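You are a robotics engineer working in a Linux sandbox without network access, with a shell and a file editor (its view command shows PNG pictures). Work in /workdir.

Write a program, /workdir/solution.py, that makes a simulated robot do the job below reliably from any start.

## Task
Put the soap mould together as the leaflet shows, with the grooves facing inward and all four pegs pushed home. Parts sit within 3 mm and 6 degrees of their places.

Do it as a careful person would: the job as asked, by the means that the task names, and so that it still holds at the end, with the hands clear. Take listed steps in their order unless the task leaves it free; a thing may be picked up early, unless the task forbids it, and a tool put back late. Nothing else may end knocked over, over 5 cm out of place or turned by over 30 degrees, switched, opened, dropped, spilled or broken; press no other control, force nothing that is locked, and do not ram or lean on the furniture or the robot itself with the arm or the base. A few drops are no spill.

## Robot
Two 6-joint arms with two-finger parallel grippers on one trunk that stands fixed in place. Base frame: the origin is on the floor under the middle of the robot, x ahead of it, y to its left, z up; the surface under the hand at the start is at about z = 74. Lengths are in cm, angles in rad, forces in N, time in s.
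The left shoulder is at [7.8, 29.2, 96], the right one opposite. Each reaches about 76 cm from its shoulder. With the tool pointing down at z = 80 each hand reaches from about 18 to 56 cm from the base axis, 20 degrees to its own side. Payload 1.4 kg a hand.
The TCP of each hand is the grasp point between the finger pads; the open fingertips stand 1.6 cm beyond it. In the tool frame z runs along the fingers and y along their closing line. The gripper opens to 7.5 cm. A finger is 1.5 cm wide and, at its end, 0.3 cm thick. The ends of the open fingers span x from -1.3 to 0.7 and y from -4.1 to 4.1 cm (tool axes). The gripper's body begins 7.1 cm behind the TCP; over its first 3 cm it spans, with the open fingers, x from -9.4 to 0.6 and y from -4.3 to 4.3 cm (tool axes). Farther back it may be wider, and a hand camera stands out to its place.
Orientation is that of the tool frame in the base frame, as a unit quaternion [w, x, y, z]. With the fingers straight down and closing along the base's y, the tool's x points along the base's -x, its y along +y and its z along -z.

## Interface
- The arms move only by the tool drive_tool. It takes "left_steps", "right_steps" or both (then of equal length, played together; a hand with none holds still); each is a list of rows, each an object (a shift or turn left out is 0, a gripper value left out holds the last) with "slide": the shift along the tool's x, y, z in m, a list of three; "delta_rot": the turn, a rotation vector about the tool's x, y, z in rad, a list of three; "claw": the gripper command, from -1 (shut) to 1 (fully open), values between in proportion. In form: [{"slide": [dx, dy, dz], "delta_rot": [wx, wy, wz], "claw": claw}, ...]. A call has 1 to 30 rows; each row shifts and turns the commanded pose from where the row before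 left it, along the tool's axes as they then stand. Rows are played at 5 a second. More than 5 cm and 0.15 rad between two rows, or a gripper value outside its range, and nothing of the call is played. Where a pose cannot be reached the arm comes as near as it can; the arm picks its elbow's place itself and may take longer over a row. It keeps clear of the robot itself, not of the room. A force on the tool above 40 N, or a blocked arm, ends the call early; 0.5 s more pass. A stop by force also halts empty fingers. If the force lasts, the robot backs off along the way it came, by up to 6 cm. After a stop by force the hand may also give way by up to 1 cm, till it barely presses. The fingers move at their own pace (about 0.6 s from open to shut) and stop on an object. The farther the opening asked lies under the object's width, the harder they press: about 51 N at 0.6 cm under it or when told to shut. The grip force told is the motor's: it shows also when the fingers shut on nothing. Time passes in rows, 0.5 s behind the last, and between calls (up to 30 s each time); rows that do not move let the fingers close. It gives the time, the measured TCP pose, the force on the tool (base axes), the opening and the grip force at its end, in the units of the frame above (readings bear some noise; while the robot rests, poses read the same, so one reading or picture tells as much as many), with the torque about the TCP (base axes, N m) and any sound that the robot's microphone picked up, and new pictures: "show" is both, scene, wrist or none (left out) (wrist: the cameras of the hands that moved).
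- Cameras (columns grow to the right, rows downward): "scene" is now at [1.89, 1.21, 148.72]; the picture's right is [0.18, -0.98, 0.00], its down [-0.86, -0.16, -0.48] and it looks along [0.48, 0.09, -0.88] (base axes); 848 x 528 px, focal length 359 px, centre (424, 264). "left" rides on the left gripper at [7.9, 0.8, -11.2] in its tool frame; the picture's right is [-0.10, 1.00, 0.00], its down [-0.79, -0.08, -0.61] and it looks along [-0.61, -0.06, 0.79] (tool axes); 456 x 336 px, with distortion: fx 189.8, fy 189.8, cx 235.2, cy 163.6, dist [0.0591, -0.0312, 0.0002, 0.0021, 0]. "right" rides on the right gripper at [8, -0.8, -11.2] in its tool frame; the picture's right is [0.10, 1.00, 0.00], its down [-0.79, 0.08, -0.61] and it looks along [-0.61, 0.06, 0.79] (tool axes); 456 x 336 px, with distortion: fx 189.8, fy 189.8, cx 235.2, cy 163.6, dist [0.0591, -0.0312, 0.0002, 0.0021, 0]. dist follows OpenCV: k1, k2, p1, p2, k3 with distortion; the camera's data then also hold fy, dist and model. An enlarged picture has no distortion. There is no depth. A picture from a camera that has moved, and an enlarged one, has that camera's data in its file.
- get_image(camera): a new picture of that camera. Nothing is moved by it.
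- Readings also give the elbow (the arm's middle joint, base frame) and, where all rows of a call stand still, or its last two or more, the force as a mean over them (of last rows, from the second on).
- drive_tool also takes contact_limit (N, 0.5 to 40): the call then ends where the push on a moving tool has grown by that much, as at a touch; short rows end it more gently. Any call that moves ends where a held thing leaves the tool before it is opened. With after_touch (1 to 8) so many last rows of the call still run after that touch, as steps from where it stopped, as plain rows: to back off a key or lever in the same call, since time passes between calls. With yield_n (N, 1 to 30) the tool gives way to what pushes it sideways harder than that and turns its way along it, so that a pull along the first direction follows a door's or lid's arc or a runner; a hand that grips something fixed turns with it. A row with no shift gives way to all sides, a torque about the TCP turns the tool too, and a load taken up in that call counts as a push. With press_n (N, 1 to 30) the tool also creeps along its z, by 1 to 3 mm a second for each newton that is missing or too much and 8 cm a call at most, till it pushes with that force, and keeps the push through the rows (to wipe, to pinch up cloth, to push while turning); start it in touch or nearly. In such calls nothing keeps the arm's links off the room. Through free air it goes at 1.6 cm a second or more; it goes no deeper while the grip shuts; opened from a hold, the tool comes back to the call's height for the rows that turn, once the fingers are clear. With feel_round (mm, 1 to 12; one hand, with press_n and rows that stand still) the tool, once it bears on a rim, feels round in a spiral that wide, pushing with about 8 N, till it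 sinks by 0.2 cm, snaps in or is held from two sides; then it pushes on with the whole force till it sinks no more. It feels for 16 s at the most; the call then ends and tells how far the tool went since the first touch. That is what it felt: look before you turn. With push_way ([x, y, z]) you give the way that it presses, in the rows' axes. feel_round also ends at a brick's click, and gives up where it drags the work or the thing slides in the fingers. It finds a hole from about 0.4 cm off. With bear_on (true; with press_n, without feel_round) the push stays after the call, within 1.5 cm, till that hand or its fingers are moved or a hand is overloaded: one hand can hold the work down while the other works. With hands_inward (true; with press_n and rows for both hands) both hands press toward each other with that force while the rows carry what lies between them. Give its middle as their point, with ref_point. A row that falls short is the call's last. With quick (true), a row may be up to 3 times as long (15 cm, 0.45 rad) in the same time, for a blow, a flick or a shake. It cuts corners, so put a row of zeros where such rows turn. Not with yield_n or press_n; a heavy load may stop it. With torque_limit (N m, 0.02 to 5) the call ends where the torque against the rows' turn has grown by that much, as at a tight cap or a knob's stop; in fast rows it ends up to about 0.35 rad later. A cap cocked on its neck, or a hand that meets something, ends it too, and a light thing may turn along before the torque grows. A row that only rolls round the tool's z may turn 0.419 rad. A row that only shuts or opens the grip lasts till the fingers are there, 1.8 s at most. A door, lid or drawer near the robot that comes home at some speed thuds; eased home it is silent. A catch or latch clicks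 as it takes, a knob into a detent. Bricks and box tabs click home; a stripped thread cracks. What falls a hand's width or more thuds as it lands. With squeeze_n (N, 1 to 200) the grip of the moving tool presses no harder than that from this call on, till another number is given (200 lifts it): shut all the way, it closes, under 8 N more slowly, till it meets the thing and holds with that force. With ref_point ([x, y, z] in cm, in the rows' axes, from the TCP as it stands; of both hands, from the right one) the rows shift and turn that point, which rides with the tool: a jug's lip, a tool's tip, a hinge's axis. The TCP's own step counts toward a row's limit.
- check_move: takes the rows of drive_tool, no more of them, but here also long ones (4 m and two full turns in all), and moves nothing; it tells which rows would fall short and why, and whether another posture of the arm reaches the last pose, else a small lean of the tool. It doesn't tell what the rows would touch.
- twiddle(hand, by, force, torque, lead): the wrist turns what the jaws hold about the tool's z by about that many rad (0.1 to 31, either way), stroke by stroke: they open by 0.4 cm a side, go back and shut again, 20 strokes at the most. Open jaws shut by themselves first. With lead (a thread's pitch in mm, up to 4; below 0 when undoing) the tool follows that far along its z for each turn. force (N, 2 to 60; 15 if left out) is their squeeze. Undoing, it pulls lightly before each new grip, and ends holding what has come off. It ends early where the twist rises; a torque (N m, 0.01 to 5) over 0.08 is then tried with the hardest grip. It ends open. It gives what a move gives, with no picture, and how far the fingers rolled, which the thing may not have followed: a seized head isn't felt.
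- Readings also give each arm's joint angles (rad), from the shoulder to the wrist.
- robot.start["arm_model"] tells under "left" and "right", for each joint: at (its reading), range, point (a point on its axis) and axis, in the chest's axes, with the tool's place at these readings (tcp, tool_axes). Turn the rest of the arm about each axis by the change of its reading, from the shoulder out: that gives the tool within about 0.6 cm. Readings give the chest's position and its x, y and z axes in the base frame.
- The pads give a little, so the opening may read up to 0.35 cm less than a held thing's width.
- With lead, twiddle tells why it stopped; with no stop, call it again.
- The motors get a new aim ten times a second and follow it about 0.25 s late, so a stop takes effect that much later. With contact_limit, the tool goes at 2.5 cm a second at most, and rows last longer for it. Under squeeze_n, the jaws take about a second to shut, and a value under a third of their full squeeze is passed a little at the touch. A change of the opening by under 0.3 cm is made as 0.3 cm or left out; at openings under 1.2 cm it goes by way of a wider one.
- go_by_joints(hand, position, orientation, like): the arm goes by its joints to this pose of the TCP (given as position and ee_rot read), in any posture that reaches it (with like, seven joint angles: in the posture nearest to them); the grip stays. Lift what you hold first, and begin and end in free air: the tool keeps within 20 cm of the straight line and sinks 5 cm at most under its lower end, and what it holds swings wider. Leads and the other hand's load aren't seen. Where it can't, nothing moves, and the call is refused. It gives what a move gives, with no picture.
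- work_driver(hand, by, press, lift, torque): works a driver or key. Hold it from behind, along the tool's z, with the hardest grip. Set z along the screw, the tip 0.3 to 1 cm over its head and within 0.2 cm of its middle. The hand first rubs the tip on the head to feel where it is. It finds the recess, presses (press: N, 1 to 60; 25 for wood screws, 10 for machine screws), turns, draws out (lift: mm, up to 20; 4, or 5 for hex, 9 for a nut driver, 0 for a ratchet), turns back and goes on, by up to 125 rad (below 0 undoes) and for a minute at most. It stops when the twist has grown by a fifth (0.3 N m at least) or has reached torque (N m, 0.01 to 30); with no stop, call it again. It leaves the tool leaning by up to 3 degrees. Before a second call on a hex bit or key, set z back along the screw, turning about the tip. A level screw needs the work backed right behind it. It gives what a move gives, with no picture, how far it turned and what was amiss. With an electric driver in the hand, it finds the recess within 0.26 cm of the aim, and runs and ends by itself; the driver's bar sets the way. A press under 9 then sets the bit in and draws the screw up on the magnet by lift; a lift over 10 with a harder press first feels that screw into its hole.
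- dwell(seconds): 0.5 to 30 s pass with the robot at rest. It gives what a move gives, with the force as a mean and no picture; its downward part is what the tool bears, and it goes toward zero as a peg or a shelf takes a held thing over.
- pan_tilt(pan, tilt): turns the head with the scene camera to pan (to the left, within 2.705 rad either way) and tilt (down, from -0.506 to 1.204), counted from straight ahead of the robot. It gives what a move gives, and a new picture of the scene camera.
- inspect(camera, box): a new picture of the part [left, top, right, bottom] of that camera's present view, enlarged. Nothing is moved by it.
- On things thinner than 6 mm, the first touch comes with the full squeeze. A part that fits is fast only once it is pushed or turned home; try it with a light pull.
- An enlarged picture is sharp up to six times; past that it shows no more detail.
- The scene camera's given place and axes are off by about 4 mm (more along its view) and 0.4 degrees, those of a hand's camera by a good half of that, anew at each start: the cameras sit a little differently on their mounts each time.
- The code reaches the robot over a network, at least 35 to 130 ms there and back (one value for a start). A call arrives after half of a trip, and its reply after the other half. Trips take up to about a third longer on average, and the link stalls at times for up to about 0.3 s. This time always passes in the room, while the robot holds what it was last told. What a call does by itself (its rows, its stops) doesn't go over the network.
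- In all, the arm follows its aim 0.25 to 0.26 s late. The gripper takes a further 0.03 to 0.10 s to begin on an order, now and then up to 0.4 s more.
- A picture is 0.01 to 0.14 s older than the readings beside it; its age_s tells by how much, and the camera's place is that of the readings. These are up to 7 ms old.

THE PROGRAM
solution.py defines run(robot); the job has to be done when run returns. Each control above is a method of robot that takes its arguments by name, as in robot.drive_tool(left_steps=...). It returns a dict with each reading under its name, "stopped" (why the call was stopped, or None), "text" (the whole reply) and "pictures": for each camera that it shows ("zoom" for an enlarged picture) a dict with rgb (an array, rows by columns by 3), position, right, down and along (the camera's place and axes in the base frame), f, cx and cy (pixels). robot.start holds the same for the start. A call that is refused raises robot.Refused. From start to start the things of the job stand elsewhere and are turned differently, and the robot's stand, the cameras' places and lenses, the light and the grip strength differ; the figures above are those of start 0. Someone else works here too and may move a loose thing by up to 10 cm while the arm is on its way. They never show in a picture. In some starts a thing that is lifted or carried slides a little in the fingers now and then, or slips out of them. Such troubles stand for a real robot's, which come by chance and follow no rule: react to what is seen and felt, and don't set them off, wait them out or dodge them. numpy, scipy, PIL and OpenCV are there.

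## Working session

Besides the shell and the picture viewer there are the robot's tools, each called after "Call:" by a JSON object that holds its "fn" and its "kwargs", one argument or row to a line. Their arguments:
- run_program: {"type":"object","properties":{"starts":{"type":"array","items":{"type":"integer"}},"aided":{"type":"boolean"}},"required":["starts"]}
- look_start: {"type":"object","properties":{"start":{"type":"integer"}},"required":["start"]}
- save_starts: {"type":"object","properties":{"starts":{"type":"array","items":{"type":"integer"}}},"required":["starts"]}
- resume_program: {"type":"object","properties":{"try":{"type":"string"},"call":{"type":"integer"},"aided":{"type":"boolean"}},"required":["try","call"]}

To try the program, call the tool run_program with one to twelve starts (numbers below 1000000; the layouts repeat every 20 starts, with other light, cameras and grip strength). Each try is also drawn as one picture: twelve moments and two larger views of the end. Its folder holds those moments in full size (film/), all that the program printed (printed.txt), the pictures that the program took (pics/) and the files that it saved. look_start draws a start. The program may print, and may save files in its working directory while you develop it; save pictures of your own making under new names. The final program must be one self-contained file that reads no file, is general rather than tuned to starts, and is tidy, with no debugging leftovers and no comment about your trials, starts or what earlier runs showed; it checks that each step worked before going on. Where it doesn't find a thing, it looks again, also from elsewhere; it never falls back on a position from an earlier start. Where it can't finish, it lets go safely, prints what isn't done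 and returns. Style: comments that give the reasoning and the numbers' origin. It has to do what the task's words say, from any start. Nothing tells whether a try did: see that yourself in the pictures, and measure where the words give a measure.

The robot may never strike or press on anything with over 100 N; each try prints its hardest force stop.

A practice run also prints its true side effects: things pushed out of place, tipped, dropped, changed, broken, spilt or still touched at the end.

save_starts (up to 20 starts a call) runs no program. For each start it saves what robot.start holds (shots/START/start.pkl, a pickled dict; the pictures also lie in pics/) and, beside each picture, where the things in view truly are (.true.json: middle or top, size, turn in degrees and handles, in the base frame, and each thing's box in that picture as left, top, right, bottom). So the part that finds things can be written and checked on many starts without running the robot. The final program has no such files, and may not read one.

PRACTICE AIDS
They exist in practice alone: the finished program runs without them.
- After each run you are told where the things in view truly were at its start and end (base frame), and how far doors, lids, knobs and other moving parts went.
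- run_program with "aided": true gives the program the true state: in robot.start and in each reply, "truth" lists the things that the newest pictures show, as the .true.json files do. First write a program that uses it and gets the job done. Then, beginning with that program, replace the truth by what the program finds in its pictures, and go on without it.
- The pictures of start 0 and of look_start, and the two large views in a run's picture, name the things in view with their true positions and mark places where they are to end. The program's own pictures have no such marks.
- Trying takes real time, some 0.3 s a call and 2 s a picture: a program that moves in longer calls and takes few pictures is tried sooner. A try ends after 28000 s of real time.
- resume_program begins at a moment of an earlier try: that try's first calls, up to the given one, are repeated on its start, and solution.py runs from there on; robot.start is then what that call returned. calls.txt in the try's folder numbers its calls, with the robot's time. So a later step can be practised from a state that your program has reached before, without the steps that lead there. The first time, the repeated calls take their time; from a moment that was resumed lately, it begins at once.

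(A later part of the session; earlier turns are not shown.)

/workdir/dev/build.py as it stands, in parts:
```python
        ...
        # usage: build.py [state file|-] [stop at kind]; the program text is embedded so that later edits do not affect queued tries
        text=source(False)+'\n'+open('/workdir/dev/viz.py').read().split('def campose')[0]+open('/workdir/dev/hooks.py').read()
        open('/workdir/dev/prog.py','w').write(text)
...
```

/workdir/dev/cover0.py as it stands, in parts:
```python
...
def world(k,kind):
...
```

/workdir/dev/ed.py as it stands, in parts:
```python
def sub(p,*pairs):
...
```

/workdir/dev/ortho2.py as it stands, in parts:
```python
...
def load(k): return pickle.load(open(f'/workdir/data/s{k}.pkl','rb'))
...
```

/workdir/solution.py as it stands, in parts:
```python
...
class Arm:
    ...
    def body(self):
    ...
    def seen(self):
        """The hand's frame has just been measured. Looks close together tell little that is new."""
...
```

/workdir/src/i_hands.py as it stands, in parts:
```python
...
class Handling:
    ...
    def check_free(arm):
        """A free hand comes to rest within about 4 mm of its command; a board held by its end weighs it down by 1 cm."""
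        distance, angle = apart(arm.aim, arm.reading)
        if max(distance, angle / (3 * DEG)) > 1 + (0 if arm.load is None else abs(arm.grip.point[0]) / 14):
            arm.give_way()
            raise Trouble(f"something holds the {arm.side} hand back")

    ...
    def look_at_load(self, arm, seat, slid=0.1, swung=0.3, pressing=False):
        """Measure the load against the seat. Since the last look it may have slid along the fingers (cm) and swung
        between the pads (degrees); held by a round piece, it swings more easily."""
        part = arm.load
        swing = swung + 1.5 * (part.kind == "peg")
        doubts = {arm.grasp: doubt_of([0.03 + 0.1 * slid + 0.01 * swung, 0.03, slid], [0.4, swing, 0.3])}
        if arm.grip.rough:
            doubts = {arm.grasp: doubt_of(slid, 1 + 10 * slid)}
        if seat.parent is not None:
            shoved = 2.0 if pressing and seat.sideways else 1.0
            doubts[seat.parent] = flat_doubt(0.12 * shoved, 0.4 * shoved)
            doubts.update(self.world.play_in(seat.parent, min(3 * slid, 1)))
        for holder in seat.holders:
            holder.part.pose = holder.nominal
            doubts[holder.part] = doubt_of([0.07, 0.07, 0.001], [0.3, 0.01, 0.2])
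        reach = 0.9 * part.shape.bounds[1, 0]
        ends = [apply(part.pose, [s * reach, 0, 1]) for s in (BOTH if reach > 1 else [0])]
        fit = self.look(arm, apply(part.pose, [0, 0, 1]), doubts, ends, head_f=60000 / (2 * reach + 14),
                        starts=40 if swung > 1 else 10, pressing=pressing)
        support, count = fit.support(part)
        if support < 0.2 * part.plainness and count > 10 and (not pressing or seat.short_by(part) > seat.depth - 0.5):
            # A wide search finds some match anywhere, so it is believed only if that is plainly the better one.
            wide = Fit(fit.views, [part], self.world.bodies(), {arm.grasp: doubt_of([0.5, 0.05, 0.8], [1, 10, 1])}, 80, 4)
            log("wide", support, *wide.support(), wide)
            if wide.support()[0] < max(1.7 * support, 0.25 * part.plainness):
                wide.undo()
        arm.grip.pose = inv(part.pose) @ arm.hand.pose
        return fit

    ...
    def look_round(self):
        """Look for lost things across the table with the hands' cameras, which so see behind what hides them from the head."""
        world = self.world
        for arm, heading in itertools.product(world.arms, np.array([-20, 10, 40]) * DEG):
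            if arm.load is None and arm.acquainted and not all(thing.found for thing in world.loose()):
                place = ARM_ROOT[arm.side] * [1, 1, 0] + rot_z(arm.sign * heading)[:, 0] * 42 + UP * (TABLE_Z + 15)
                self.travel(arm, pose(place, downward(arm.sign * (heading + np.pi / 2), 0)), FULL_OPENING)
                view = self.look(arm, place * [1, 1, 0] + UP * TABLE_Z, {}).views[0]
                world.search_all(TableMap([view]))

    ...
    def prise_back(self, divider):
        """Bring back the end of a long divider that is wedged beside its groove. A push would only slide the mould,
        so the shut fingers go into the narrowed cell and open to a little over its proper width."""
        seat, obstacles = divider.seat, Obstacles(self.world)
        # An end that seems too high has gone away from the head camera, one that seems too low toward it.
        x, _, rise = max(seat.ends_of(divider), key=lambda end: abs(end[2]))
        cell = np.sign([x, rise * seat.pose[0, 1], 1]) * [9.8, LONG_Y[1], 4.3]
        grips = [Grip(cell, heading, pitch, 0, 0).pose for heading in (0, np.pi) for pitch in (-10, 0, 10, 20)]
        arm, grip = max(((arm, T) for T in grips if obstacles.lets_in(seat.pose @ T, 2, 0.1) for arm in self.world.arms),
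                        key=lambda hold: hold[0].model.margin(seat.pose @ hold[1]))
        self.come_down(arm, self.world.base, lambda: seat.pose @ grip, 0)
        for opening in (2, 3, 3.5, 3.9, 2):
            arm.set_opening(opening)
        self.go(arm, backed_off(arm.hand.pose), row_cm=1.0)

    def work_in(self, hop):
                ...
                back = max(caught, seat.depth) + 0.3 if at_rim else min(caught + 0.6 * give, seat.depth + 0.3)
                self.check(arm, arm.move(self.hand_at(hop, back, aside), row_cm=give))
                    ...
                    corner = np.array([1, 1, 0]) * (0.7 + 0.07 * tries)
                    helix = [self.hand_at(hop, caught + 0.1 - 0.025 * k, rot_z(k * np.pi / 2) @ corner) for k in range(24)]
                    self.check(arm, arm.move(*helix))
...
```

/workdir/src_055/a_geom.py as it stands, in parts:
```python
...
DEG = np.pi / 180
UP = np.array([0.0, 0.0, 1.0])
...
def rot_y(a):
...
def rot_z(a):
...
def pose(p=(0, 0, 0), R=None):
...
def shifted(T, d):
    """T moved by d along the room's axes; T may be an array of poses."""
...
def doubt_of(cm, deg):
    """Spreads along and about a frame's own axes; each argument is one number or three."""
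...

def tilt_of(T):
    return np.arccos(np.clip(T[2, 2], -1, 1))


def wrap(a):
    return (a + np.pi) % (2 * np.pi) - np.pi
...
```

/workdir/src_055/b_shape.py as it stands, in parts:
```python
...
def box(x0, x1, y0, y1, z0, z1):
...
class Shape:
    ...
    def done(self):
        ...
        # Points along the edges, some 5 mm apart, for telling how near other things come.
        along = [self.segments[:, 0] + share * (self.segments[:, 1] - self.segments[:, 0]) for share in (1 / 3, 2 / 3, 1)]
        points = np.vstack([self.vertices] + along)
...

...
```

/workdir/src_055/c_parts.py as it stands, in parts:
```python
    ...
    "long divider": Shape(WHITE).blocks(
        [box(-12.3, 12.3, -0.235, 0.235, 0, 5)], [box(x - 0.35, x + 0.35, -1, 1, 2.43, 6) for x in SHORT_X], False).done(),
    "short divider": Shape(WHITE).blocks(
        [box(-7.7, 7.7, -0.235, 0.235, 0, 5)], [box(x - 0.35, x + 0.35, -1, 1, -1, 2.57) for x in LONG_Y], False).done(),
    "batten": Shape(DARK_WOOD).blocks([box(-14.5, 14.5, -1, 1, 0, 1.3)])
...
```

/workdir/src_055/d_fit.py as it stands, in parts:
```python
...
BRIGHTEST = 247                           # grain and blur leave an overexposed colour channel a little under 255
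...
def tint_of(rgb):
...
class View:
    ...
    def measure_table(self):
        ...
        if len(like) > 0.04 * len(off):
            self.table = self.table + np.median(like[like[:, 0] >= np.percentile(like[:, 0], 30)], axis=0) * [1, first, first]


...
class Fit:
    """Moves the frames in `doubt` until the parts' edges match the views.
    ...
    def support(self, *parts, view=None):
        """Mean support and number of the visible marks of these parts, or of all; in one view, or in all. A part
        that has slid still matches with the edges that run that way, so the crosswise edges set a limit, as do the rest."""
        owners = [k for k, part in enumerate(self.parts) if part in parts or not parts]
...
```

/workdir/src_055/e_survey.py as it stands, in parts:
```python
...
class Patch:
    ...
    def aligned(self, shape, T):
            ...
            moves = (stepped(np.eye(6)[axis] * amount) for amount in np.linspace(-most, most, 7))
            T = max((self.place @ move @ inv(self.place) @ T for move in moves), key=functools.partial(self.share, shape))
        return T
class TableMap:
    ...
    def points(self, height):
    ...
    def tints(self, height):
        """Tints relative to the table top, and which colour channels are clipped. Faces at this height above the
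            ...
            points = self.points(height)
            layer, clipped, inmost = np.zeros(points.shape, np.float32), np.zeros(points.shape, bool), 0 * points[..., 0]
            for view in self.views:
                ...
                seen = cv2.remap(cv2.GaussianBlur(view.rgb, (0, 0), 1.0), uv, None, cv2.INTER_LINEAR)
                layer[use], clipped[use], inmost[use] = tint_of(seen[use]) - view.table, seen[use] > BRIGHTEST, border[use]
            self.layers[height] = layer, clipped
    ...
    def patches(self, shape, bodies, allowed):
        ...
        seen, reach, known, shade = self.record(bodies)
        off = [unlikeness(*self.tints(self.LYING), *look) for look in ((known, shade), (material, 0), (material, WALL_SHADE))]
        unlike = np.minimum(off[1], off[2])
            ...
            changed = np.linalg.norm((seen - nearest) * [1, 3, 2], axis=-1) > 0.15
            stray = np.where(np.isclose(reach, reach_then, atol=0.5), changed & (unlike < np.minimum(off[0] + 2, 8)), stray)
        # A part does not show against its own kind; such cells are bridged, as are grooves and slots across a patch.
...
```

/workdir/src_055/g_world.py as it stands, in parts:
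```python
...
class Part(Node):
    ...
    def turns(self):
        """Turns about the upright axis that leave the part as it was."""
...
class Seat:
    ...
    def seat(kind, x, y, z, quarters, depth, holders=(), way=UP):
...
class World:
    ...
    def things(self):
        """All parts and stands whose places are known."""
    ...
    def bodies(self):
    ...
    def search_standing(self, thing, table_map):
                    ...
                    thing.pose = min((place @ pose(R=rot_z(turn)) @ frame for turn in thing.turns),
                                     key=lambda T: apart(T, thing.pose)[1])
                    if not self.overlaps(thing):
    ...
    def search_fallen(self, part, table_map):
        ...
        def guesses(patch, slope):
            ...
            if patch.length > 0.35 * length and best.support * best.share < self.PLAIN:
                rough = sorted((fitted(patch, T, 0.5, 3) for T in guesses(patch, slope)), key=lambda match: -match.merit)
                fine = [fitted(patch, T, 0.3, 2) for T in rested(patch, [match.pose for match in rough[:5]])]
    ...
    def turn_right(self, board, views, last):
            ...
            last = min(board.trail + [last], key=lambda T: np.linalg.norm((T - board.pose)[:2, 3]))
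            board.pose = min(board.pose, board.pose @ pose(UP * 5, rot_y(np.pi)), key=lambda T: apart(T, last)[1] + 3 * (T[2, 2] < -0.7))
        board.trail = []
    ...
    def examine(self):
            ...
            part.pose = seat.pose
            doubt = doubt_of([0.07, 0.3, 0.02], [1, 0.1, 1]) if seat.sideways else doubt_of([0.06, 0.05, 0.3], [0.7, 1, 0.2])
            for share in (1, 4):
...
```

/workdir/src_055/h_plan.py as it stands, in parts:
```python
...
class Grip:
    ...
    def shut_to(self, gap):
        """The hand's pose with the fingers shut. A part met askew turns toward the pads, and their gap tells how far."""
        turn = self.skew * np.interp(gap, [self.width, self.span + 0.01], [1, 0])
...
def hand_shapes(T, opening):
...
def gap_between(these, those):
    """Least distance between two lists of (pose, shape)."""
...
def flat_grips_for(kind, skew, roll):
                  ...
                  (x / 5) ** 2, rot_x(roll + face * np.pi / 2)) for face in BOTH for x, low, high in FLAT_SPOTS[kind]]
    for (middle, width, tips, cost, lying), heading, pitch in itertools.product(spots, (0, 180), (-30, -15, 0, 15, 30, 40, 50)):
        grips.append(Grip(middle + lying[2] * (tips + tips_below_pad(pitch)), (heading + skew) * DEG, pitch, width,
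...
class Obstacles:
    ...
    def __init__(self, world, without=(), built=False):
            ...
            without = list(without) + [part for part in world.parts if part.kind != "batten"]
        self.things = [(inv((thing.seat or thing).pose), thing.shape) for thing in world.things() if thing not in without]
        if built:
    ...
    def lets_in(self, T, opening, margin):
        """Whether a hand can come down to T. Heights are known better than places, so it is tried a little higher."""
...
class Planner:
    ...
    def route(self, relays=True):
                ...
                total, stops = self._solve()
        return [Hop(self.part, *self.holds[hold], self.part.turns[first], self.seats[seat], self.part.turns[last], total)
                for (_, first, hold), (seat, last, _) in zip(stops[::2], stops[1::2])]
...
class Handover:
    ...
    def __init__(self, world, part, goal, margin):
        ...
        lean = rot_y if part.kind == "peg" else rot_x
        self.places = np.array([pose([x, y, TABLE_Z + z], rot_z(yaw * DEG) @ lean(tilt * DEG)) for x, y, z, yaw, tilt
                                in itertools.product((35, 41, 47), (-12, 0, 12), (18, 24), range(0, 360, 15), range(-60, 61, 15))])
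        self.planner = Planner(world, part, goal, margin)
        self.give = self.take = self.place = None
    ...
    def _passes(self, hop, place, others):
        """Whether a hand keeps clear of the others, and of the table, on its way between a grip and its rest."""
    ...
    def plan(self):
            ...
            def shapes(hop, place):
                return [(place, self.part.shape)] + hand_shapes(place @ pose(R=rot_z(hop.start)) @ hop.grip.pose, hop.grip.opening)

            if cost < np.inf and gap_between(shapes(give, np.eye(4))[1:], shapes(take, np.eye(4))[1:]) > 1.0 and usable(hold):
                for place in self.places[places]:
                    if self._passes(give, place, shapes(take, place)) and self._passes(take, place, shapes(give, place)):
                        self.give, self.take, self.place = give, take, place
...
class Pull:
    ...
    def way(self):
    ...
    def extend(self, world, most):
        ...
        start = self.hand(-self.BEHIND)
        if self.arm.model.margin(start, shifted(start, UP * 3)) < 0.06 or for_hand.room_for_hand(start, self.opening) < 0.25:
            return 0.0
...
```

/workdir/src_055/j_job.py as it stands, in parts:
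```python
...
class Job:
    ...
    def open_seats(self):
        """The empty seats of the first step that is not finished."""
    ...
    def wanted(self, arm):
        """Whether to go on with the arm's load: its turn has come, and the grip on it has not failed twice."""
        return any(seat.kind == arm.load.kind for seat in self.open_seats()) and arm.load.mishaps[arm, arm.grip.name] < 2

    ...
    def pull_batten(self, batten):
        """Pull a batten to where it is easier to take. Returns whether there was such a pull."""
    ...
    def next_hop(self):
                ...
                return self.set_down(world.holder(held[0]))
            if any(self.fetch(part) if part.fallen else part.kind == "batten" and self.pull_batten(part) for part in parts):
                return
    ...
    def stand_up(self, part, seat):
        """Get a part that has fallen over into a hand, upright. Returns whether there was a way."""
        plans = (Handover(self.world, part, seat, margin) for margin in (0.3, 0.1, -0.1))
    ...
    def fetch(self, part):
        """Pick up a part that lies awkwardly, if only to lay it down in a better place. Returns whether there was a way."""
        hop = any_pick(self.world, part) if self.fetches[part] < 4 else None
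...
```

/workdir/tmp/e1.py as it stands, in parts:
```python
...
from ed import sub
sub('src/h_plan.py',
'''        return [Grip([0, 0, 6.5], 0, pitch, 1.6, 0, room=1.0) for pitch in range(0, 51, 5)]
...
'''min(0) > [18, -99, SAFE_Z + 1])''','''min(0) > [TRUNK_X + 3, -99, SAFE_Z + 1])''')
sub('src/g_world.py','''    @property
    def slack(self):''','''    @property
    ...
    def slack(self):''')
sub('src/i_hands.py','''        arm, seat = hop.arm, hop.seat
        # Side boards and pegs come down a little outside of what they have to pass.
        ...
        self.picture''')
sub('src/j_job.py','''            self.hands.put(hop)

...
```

```bash
cd /workdir && cp solution.py tmp/before_wrap.py && cd dev && cat > e.py <<'EOF'
from ed import sub
sub('src/a_geom.py', "def tilt_of(T):\n    return np.arccos(np.clip(T[2, 2], -1, 1))\n\n\n", "")
h=open('/workdir/dev/hooks.py').read()
open('/workdir/dev/hooks.py','w').write("def tilt_of(T):\n    return np.arccos(np.clip(T[2, 2], -1, 1))\n"+h)
def brk(p, before, after, ind):
    sub(p, before+' '+after, before+'\n'+' '*ind+after)
brk('src/b_shape.py', "self.segments[:, 0])", "for share in (1 / 3, 2 / 3, 1)]", 17)
brk('src/c_parts.py', "[box(-12.3, 12.3, -0.235, 0.235, 0, 5)],", "[box(x - 0.35", 8)
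brk('src/c_parts.py', "[box(-7.7, 7.7, -0.235, 0.235, 0, 5)],", "[box(x - 0.35", 8)
sub('src/d_fit.py', "self.table = self.table + np.median(like[like[:, 0] >= np.percentile(like[:, 0], 30)], axis=0) * [1, first, first]",
    "self.table = self.table + (np.median(like[like[:, 0] >= np.percentile(like[:, 0], 30)], axis=0)\n                                       * [1, first, first])")
brk('src/d_fit.py', "so the crosswise edges set a limit,", 'as do the rest."""', 8)
brk('src/e_survey.py', "@ T for move in moves),", "key=functools.partial(self.share, shape))", 20)
sub('src/e_survey.py', "layer, clipped, inmost = np.zeros(points.shape, np.float32), np.zeros(points.shape, bool), 0 * points[..., 0]",
    "layer, clipped, inmost = (np.zeros(points.shape, np.float32), np.zeros(points.shape, bool),\n                                      0 * points[..., 0])",
    "layer[use], clipped[use], inmost[use] = tint_of(seen[use]) - view.table, seen[use] > BRIGHTEST, border[use]",
    "layer[use], clipped[use], inmost[use] = (tint_of(seen[use]) - view.table, seen[use] > BRIGHTEST,\n                                                         border[use])")
brk('src/e_survey.py', "*self.tints(self.LYING), *look)", "for look in ((known, shade)", 15)
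brk('src/e_survey.py', "np.isclose(reach, reach_then, atol=0.5),", "changed & (unlike", 29)
brk('src/g_world.py', "for T in guesses(patch, slope)),", "key=lambda match: -match.merit)", 31)
brk('src/g_world.py', "board.pose @ pose(UP * 5, rot_y(np.pi)),", "key=lambda T: apart", 29)
sub('src/g_world.py', "doubt = doubt_of([0.07, 0.3, 0.02], [1, 0.1, 1]) if seat.sideways else doubt_of([0.06, 0.05, 0.3], [0.7, 1, 0.2])",
    "doubt = (doubt_of([0.07, 0.3, 0.02], [1, 0.1, 1]) if seat.sideways\n                     else doubt_of([0.06, 0.05, 0.3], [0.7, 1, 0.2]))")
p='src/h_plan.py'
brk(p, "turns toward the pads, and their gap", 'tells how far."""', 8)
sub(p, "in itertools.product(spots, (0, 180), (-30, -15, 0, 15, 30, 40, 50)):", "in itertools.product(\n            spots, (0, 180), (-30, -15, 0, 15, 30, 40, 50)):")
brk(p, "thing).pose), thing.shape)", "for thing in world.things() if thing not in without]", 23)
brk(p, "self.part.turns[first], self.seats[seat],", "self.part.turns[last], total)", 20)
sub(p, """lean(tilt * DEG)) for x, y, z, yaw, tilt
                                in itertools.product((35, 41, 47), (-12, 0, 12), (18, 24), range(0, 360, 15), range(-60, 61, 15))])""",
"""lean(tilt * DEG))
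                                for x, y, z, yaw, tilt in itertools.product(
                                    (35, 41, 47), (-12, 0, 12), (18, 24), range(0, 360, 15), range(-60, 61, 15))])""")
brk(p, "hand_shapes(place @ pose(R=rot_z(hop.start)) @ hop.grip.pose,", "hop.grip.opening)", 64)
sub(p, "if cost < np.inf and gap_between(shapes(give, np.eye(4))[1:], shapes(take, np.eye(4))[1:]) > 1.0 and usable(hold):",
    "if cost < np.inf and gap_between(shapes(give, np.eye(4))[1:], shapes(take, np.eye(4))[1:]) > 1.0 \\\n                    and usable(hold):",
    "if self._passes(give, place, shapes(take, place)) and self._passes", "if self._passes(give, place, shapes(take, place)) \\\n                            and self._passes",
    "shifted(start, UP * 3)) < 0.06 or for_hand", "shifted(start, UP * 3)) < 0.06 \\\n                or for_hand")
p='src/i_hands.py'
brk(p, "a board held by its end weighs it", 'down by 1 cm."""', 8)
brk(p, "wide = Fit(fit.views, [part], self.world.bodies(),", "{arm.grasp", 23)
brk(p, "which so see behind what hides", 'them from the head."""', 8)
brk(p, "obstacles.lets_in(seat.pose @ T, 2, 0.1)", "for arm in self.world.arms),", 25)
brk(p, "rot_z(k * np.pi / 2) @ corner)", "for k in range(24)]", 29)
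p='src/j_job.py'
sub(p, "return any(seat.kind == arm.load.kind for seat in self.open_seats()) and arm.load.mishaps[arm, arm.grip.name] < 2",
    "return (any(seat.kind == arm.load.kind for seat in self.open_seats())\n                and arm.load.mishaps[arm, arm.grip.name] < 2)")
brk(p, 'and self.pull_batten(part)', "for part in parts):", 19)
brk(p, "lay it down in a better place.", 'Returns whether there was a way."""', 8)
EOF
python e.py; cd .. && python dev/build.py final && python dev/lint.py && awk 'length>120{print FNR": "length}' solution.py; python - <<'EOF'
import ast
def d(p):
    t=ast.parse(open(p).read())
    t.body=[n for n in t.body if getattr(n,'name','')!='tilt_of']
    for n in ast.walk(t):
        if isinstance(n,(ast.FunctionDef,ast.ClassDef)) and ast.get_docstring(n): n.body[0].value.value=' '.join(n.body[0].value.value.split())
    return ast.dump(t)
print('same tree:', d('solution.py')==d('tmp/before_wrap.py'))
EOF
rm -rf src_057; cp -r src src_057; cp solution.py data/solution_057.py; df -h /workdir | tail -1; free -m
```

```text
unused top ['run']
attrs stored never loaded []
undefined []
2501                 print("Trouble:", trouble)
2699             print("Not done:", ", ".join(undone) or "the last check of the mould")
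same tree: True
/dev/vda        252G   29G   53G  35% /
               total        used        free      shared  buff/cache   available
Mem:            3984         454        2979          13         846        3530
Swap:              0           0           0
```

```bash
cd /workdir && python - <<'EOF'
import tokenize,ast
src=open('solution.py').read()
for tok in tokenize.generate_tokens(open('solution.py').readline):
    if tok.type==tokenize.COMMENT and '-----' not in tok.string: print(tok.start[0],tok.string)
EOF
```

```text
13 # Poses. A pose is a 4x4 matrix, lengths are in cm, angles in rad.
111 # Arm kinematics. The link lengths are those of the robot's arm_model. Joints
112 # here are (heading, shoulder, elbow, wrist pitch, wrist side, roll), counted
113 # the same way for both arms.
162 # Shapes: convex pieces (for lines of sight and clearance) and sharp edges
163 # (for matching with pictures).
198 # A grid line is an edge where one or three of the four cells round it are filled.
249 # Long edges are cut up, so that the part in view can be picked out, and are sampled more thinly.
259 # Points along the edges, some 5 mm apart, for telling how near other things come.
336 # The parts. Each has x along its length, grooves facing +y and its origin in
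337 # the middle of its underside. The sizes were measured by fitting these models
338 # to enlarged pictures.
342 # middles of the mounted end and side boards
345 # above the end board's underside
403 # The robot's own shape, read off pictures of it: good to a millimetre at the
404 # fingertips and to about a centimetre up the arm.
408 # z, back edge in x, thickness
419 # Its outline as the hand's camera sees it: down the outer front edge, round the tip, up the pad's back edge.
444 # Measuring poses: the edges of the models are laid over pictures and the
445 # frames in doubt are moved until they match.
448 # Each material's colour on a level face relative to the table top, as (brightness, red over green,
449 # yellow over blue) in log units, and the spread of these. Measured in pictures from all three cameras.
451 # unknown
452 # table, which is shaded next to the parts
453 # base
454 # end boards
455 # side boards
456 # pegs and battens
457 # dividers
458 # racks
459 # grippers
460 # holes
465 # the light comes from above
468 # grain and blur leave an overexposed colour channel a little under 255
522 # The foot of each camera's picture shows the robot's own dark grey, which serves as a grey card.
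571 # The robot's model is rough, so edges that run beside it are left out.
574 # An overexposed camera shows no edge between two pale faces.
635 # Within one material only the shading tells the sides apart, and it tells which is darker.
656 # scatter of a found edge about its model
657 # neighbouring marks share their errors, so they count for less than they number
658 # weight of "no edge here" beside the edges found
659 # rounded edges blur a load's thickness by this much, which must not be taken for distance
700 # Each mark is drawn softly to the edges near it; "near" narrows as the fit settles.
712 # Random starts seldom suit many frames at once, so those in much doubt are then tried one by one.
735 # Searching the table in the pictures of the head camera.
780 # pixels per cm
782 # about the height of a part that lies on the table
824 # Where nothing known has come or gone since an earlier record, a change tells more than a colour.
830 # A part does not show against its own kind; such cells are bridged, as are grooves and slots across a patch.
831 # Slivers along the edges of known things go.
836 # Shadows and other parts may adjoin, so a patch is cut to the part's width, as seen at up to 45 degrees.
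868 # Turned so that the face's length runs along the rows, its sides and ends are sums over boxes.
893 # One arm. Its readings come from the motors and are some degrees off, so it
894 # learns their faults from the cameras and takes its goals as true poses.
919 # what the faults left unexplained at the last look
967 # a little under the limits of drive_tool
972 # swung out of the head camera's view
975 # a load rides on this point between the pads
1033 # The robot then commands the pose at which it stands.
1088 # What is known of the table: the parts, the seats that can take them, and the
1089 # looks that keep this up to date. The head stays still, so its camera is the
1090 # reference for all places.
1102 # by arm and grip
1103 # the way along which it has slipped from a hand
1196 # The level faces by which each thing is looked for: length, width, height above the table, material, and where
1197 # the thing's own frame may lie relative to the face. Racks show best by the dividers in them.
1209 # The grooves of a board: their places along it, and its half thickness and height.
1234 # pan and tilt from which the whole table shows
1236 # in its true place a thing has a support of 0.4 to 0.7, in a false one under 0.25
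1327 # Until the head camera's place is refined, the table may seem a few millimetres too high or low.
1330 # The base tells by itself, whatever has become of the parts on it.
1354 # What rides on a thing tells its ends apart; it will not have been turned right round.
1373 # One camera tells distance badly, but a part has to rest on something.
1387 # A board's plain back matches its grooved face too, so it is the sum of what is borne out that counts.
1391 # The chart may fall 2 cm short of the rim of a thing that is no part.
1402 # On the base, which is of much the same hue, a peg has faint edges, but its outline still tells.
1426 # It looks the same upside down and end for end, but will not have spun round in its fall.
1491 # The wide search is only for a part that the narrow one does not find.
1496 # It may only be hard to see; it counts as gone if it shows somewhere else.
1531 # The table's legs are green too, but narrow.
1552 # Planning: which arm takes a part with which grip, and where the part is set
1553 # down on the way if no one grip serves at both ends.
1556 # hands travel above this; the pegs of the finished mould end 9.2 cm above the table
1557 # check_move holds a hand back at 16.4 and 86.2, as read; readings may be 2 cm off
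1568 # Met askew, a part takes up more of the opening, by its own width and by the fingers' 1.7 cm.
1573 # At a pitch of 10 degrees the wrist is right above the fingertips, and a push bends it least.
1608 # When a peg is home, the side board's top is at 5.0 of its height; the fingertips stay 0.55 cm above that.
1615 # A batten is so low that the fingertips have to be kept 0.25 cm above its underside.
1619 # A dowel can be taken from any side, and so at full stretch. That is only to bring the board nearer.
1625 # Where a lying part offers two parallel faces to the pads: place along it, and their heights in the upright part.
1641 # Its axis lies 0.6 cm above the table, and the fingertips have to reach past that. The head is the last
1642 # choice, as it is what the other hand needs.
1646 # The fingertips keep 0.25 cm above the underside if the higher one then still covers 0.35 cm of the edge.
1748 # A board that topples may slide on for some 10 cm.
1867 # the empty hand comes and leaves by a pose backed off this many times as far as usual
1936 # between the fingers and the thing when they go down
1993 # Handling: travelling, taking a part, and bringing it into a seat by sight.
1997 # at getting a part past the rim of its seat, and at getting it on inside
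2029 # At rest the hand is 26 cm from the shoulder; a load that points that way needs the arm stretched out more.
2042 # Turning the shoulder lifts the hand even at full stretch; bending the elbow draws it in.
2108 # A right match has a support of 0.2 to 0.6 in the hand's view, a match with the wrong edges about 0.1.
2117 # Someone may have moved a thing. Right after a survey only those that are measured are held to this.
2123 # The hand's own shadow may dull its view; then a load that the head sees plainly has to vouch for the fit.
2164 # A wide search finds some match anywhere, so it is believed only if that is plainly the better one.
2231 # A part that leans in its stand is set upright by the closing fingers.
2247 # The pads centre the part and turn it parallel to themselves.
2263 # A part that sticks would carry off what it sticks in.
2294 # The wrist gives way, which lifts the fingertips; each step makes up for that.
2315 # A push from the side bends the wrist, 28 cm up. Bending it the other way keeps the board upright.
2366 # An end that seems too high has gone away from the head camera, one that seems too low toward it.
2382 # The arm yields 1 cm to 25 N from below but to 2.5 N from the side; `give` makes a firm, harmless push.
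2383 # Stages of 1.56 times that also meet the second rim of a short divider, half way down, with that push.
2385 # N; the base slides at about 5
2387 # a side board slides more easily just off the base
2397 # There the part stays put, and a fresh grip may do what this one cannot.
2400 # The tries spread out like the seeds of a sunflower. Inside the seat it takes more to shift the part,
2401 # and one that sticks there is pushed harder, if there is force to spare.
2407 # Heights seen from above may be 3 mm off; where the part has caught, there the rim is.
2414 # The slots that it crosses may lie at the very end of its play. It is led round that play with
2415 # 2 to 4 N while it sinks, slowly, because friction pins it once it bears on them.
2421 # Caught at one end, a part swings between the pads under some 5 N, and the hand hardly lags.
2434 # The push is taken off first, or the hand would spring on when the fingers open.
2473 # The job: the leaflet's steps in their order, and what to do when one fails.
2477 # troubles put up with over any one part before the job is given up
2478 # with its middle this far ahead, both side boards are in easy reach
2479 # a batten's route that costs more is worth a pull
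2500 # Whatever went wrong, the way on is to look at the table afresh.
2530 # Each step of the leaflet is checked before the next one covers it.
2569 # The outcome is not certain, so it is rated a centimetre early too.
```

```bash
cd /workdir && python - <<'EOF'
p='src/a_geom.py'; s=open(p).read()
head='''"""Puts the soap mould together in the leaflet's order: end boards, side boards, pegs, long dividers, short
dividers, battens.

The head camera finds the parts. A planner picks an arm and a grip for each, and the part is brought into its seat by
sight, because the arm's own readings are too rough for that. Each step is checked before the next one covers it;
after any trouble the table is looked at afresh.
"""

'''
open(p,'w').write(head+s)
EOF
python dev/build.py final && python -m py_compile solution.py && python dev/lint.py && head -12 solution.py && rm -rf src_057 && cp -r src src_057 && cp solution.py data/solution_057.py && md5sum solution.py
```

```text
unused top ['run']
attrs stored never loaded []
undefined []
2509                 print("Trouble:", trouble)
2707             print("Not done:", ", ".join(undone) or "the last check of the mould")
"""Puts the soap mould together in the leaflet's order: end boards, side boards, pegs, long dividers, short
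dividers, battens.

The head camera finds the parts. A planner picks an arm and a grip for each, and the part is brought into its seat by
sight, because the arm's own readings are too rough for that. Each step is checked before the next one covers it;
after any trouble the table is looked at afresh.
"""

import collections
import contextlib
import copy
import functools
53e2426490562e17ce6421c92b97b74a  solution.py
```

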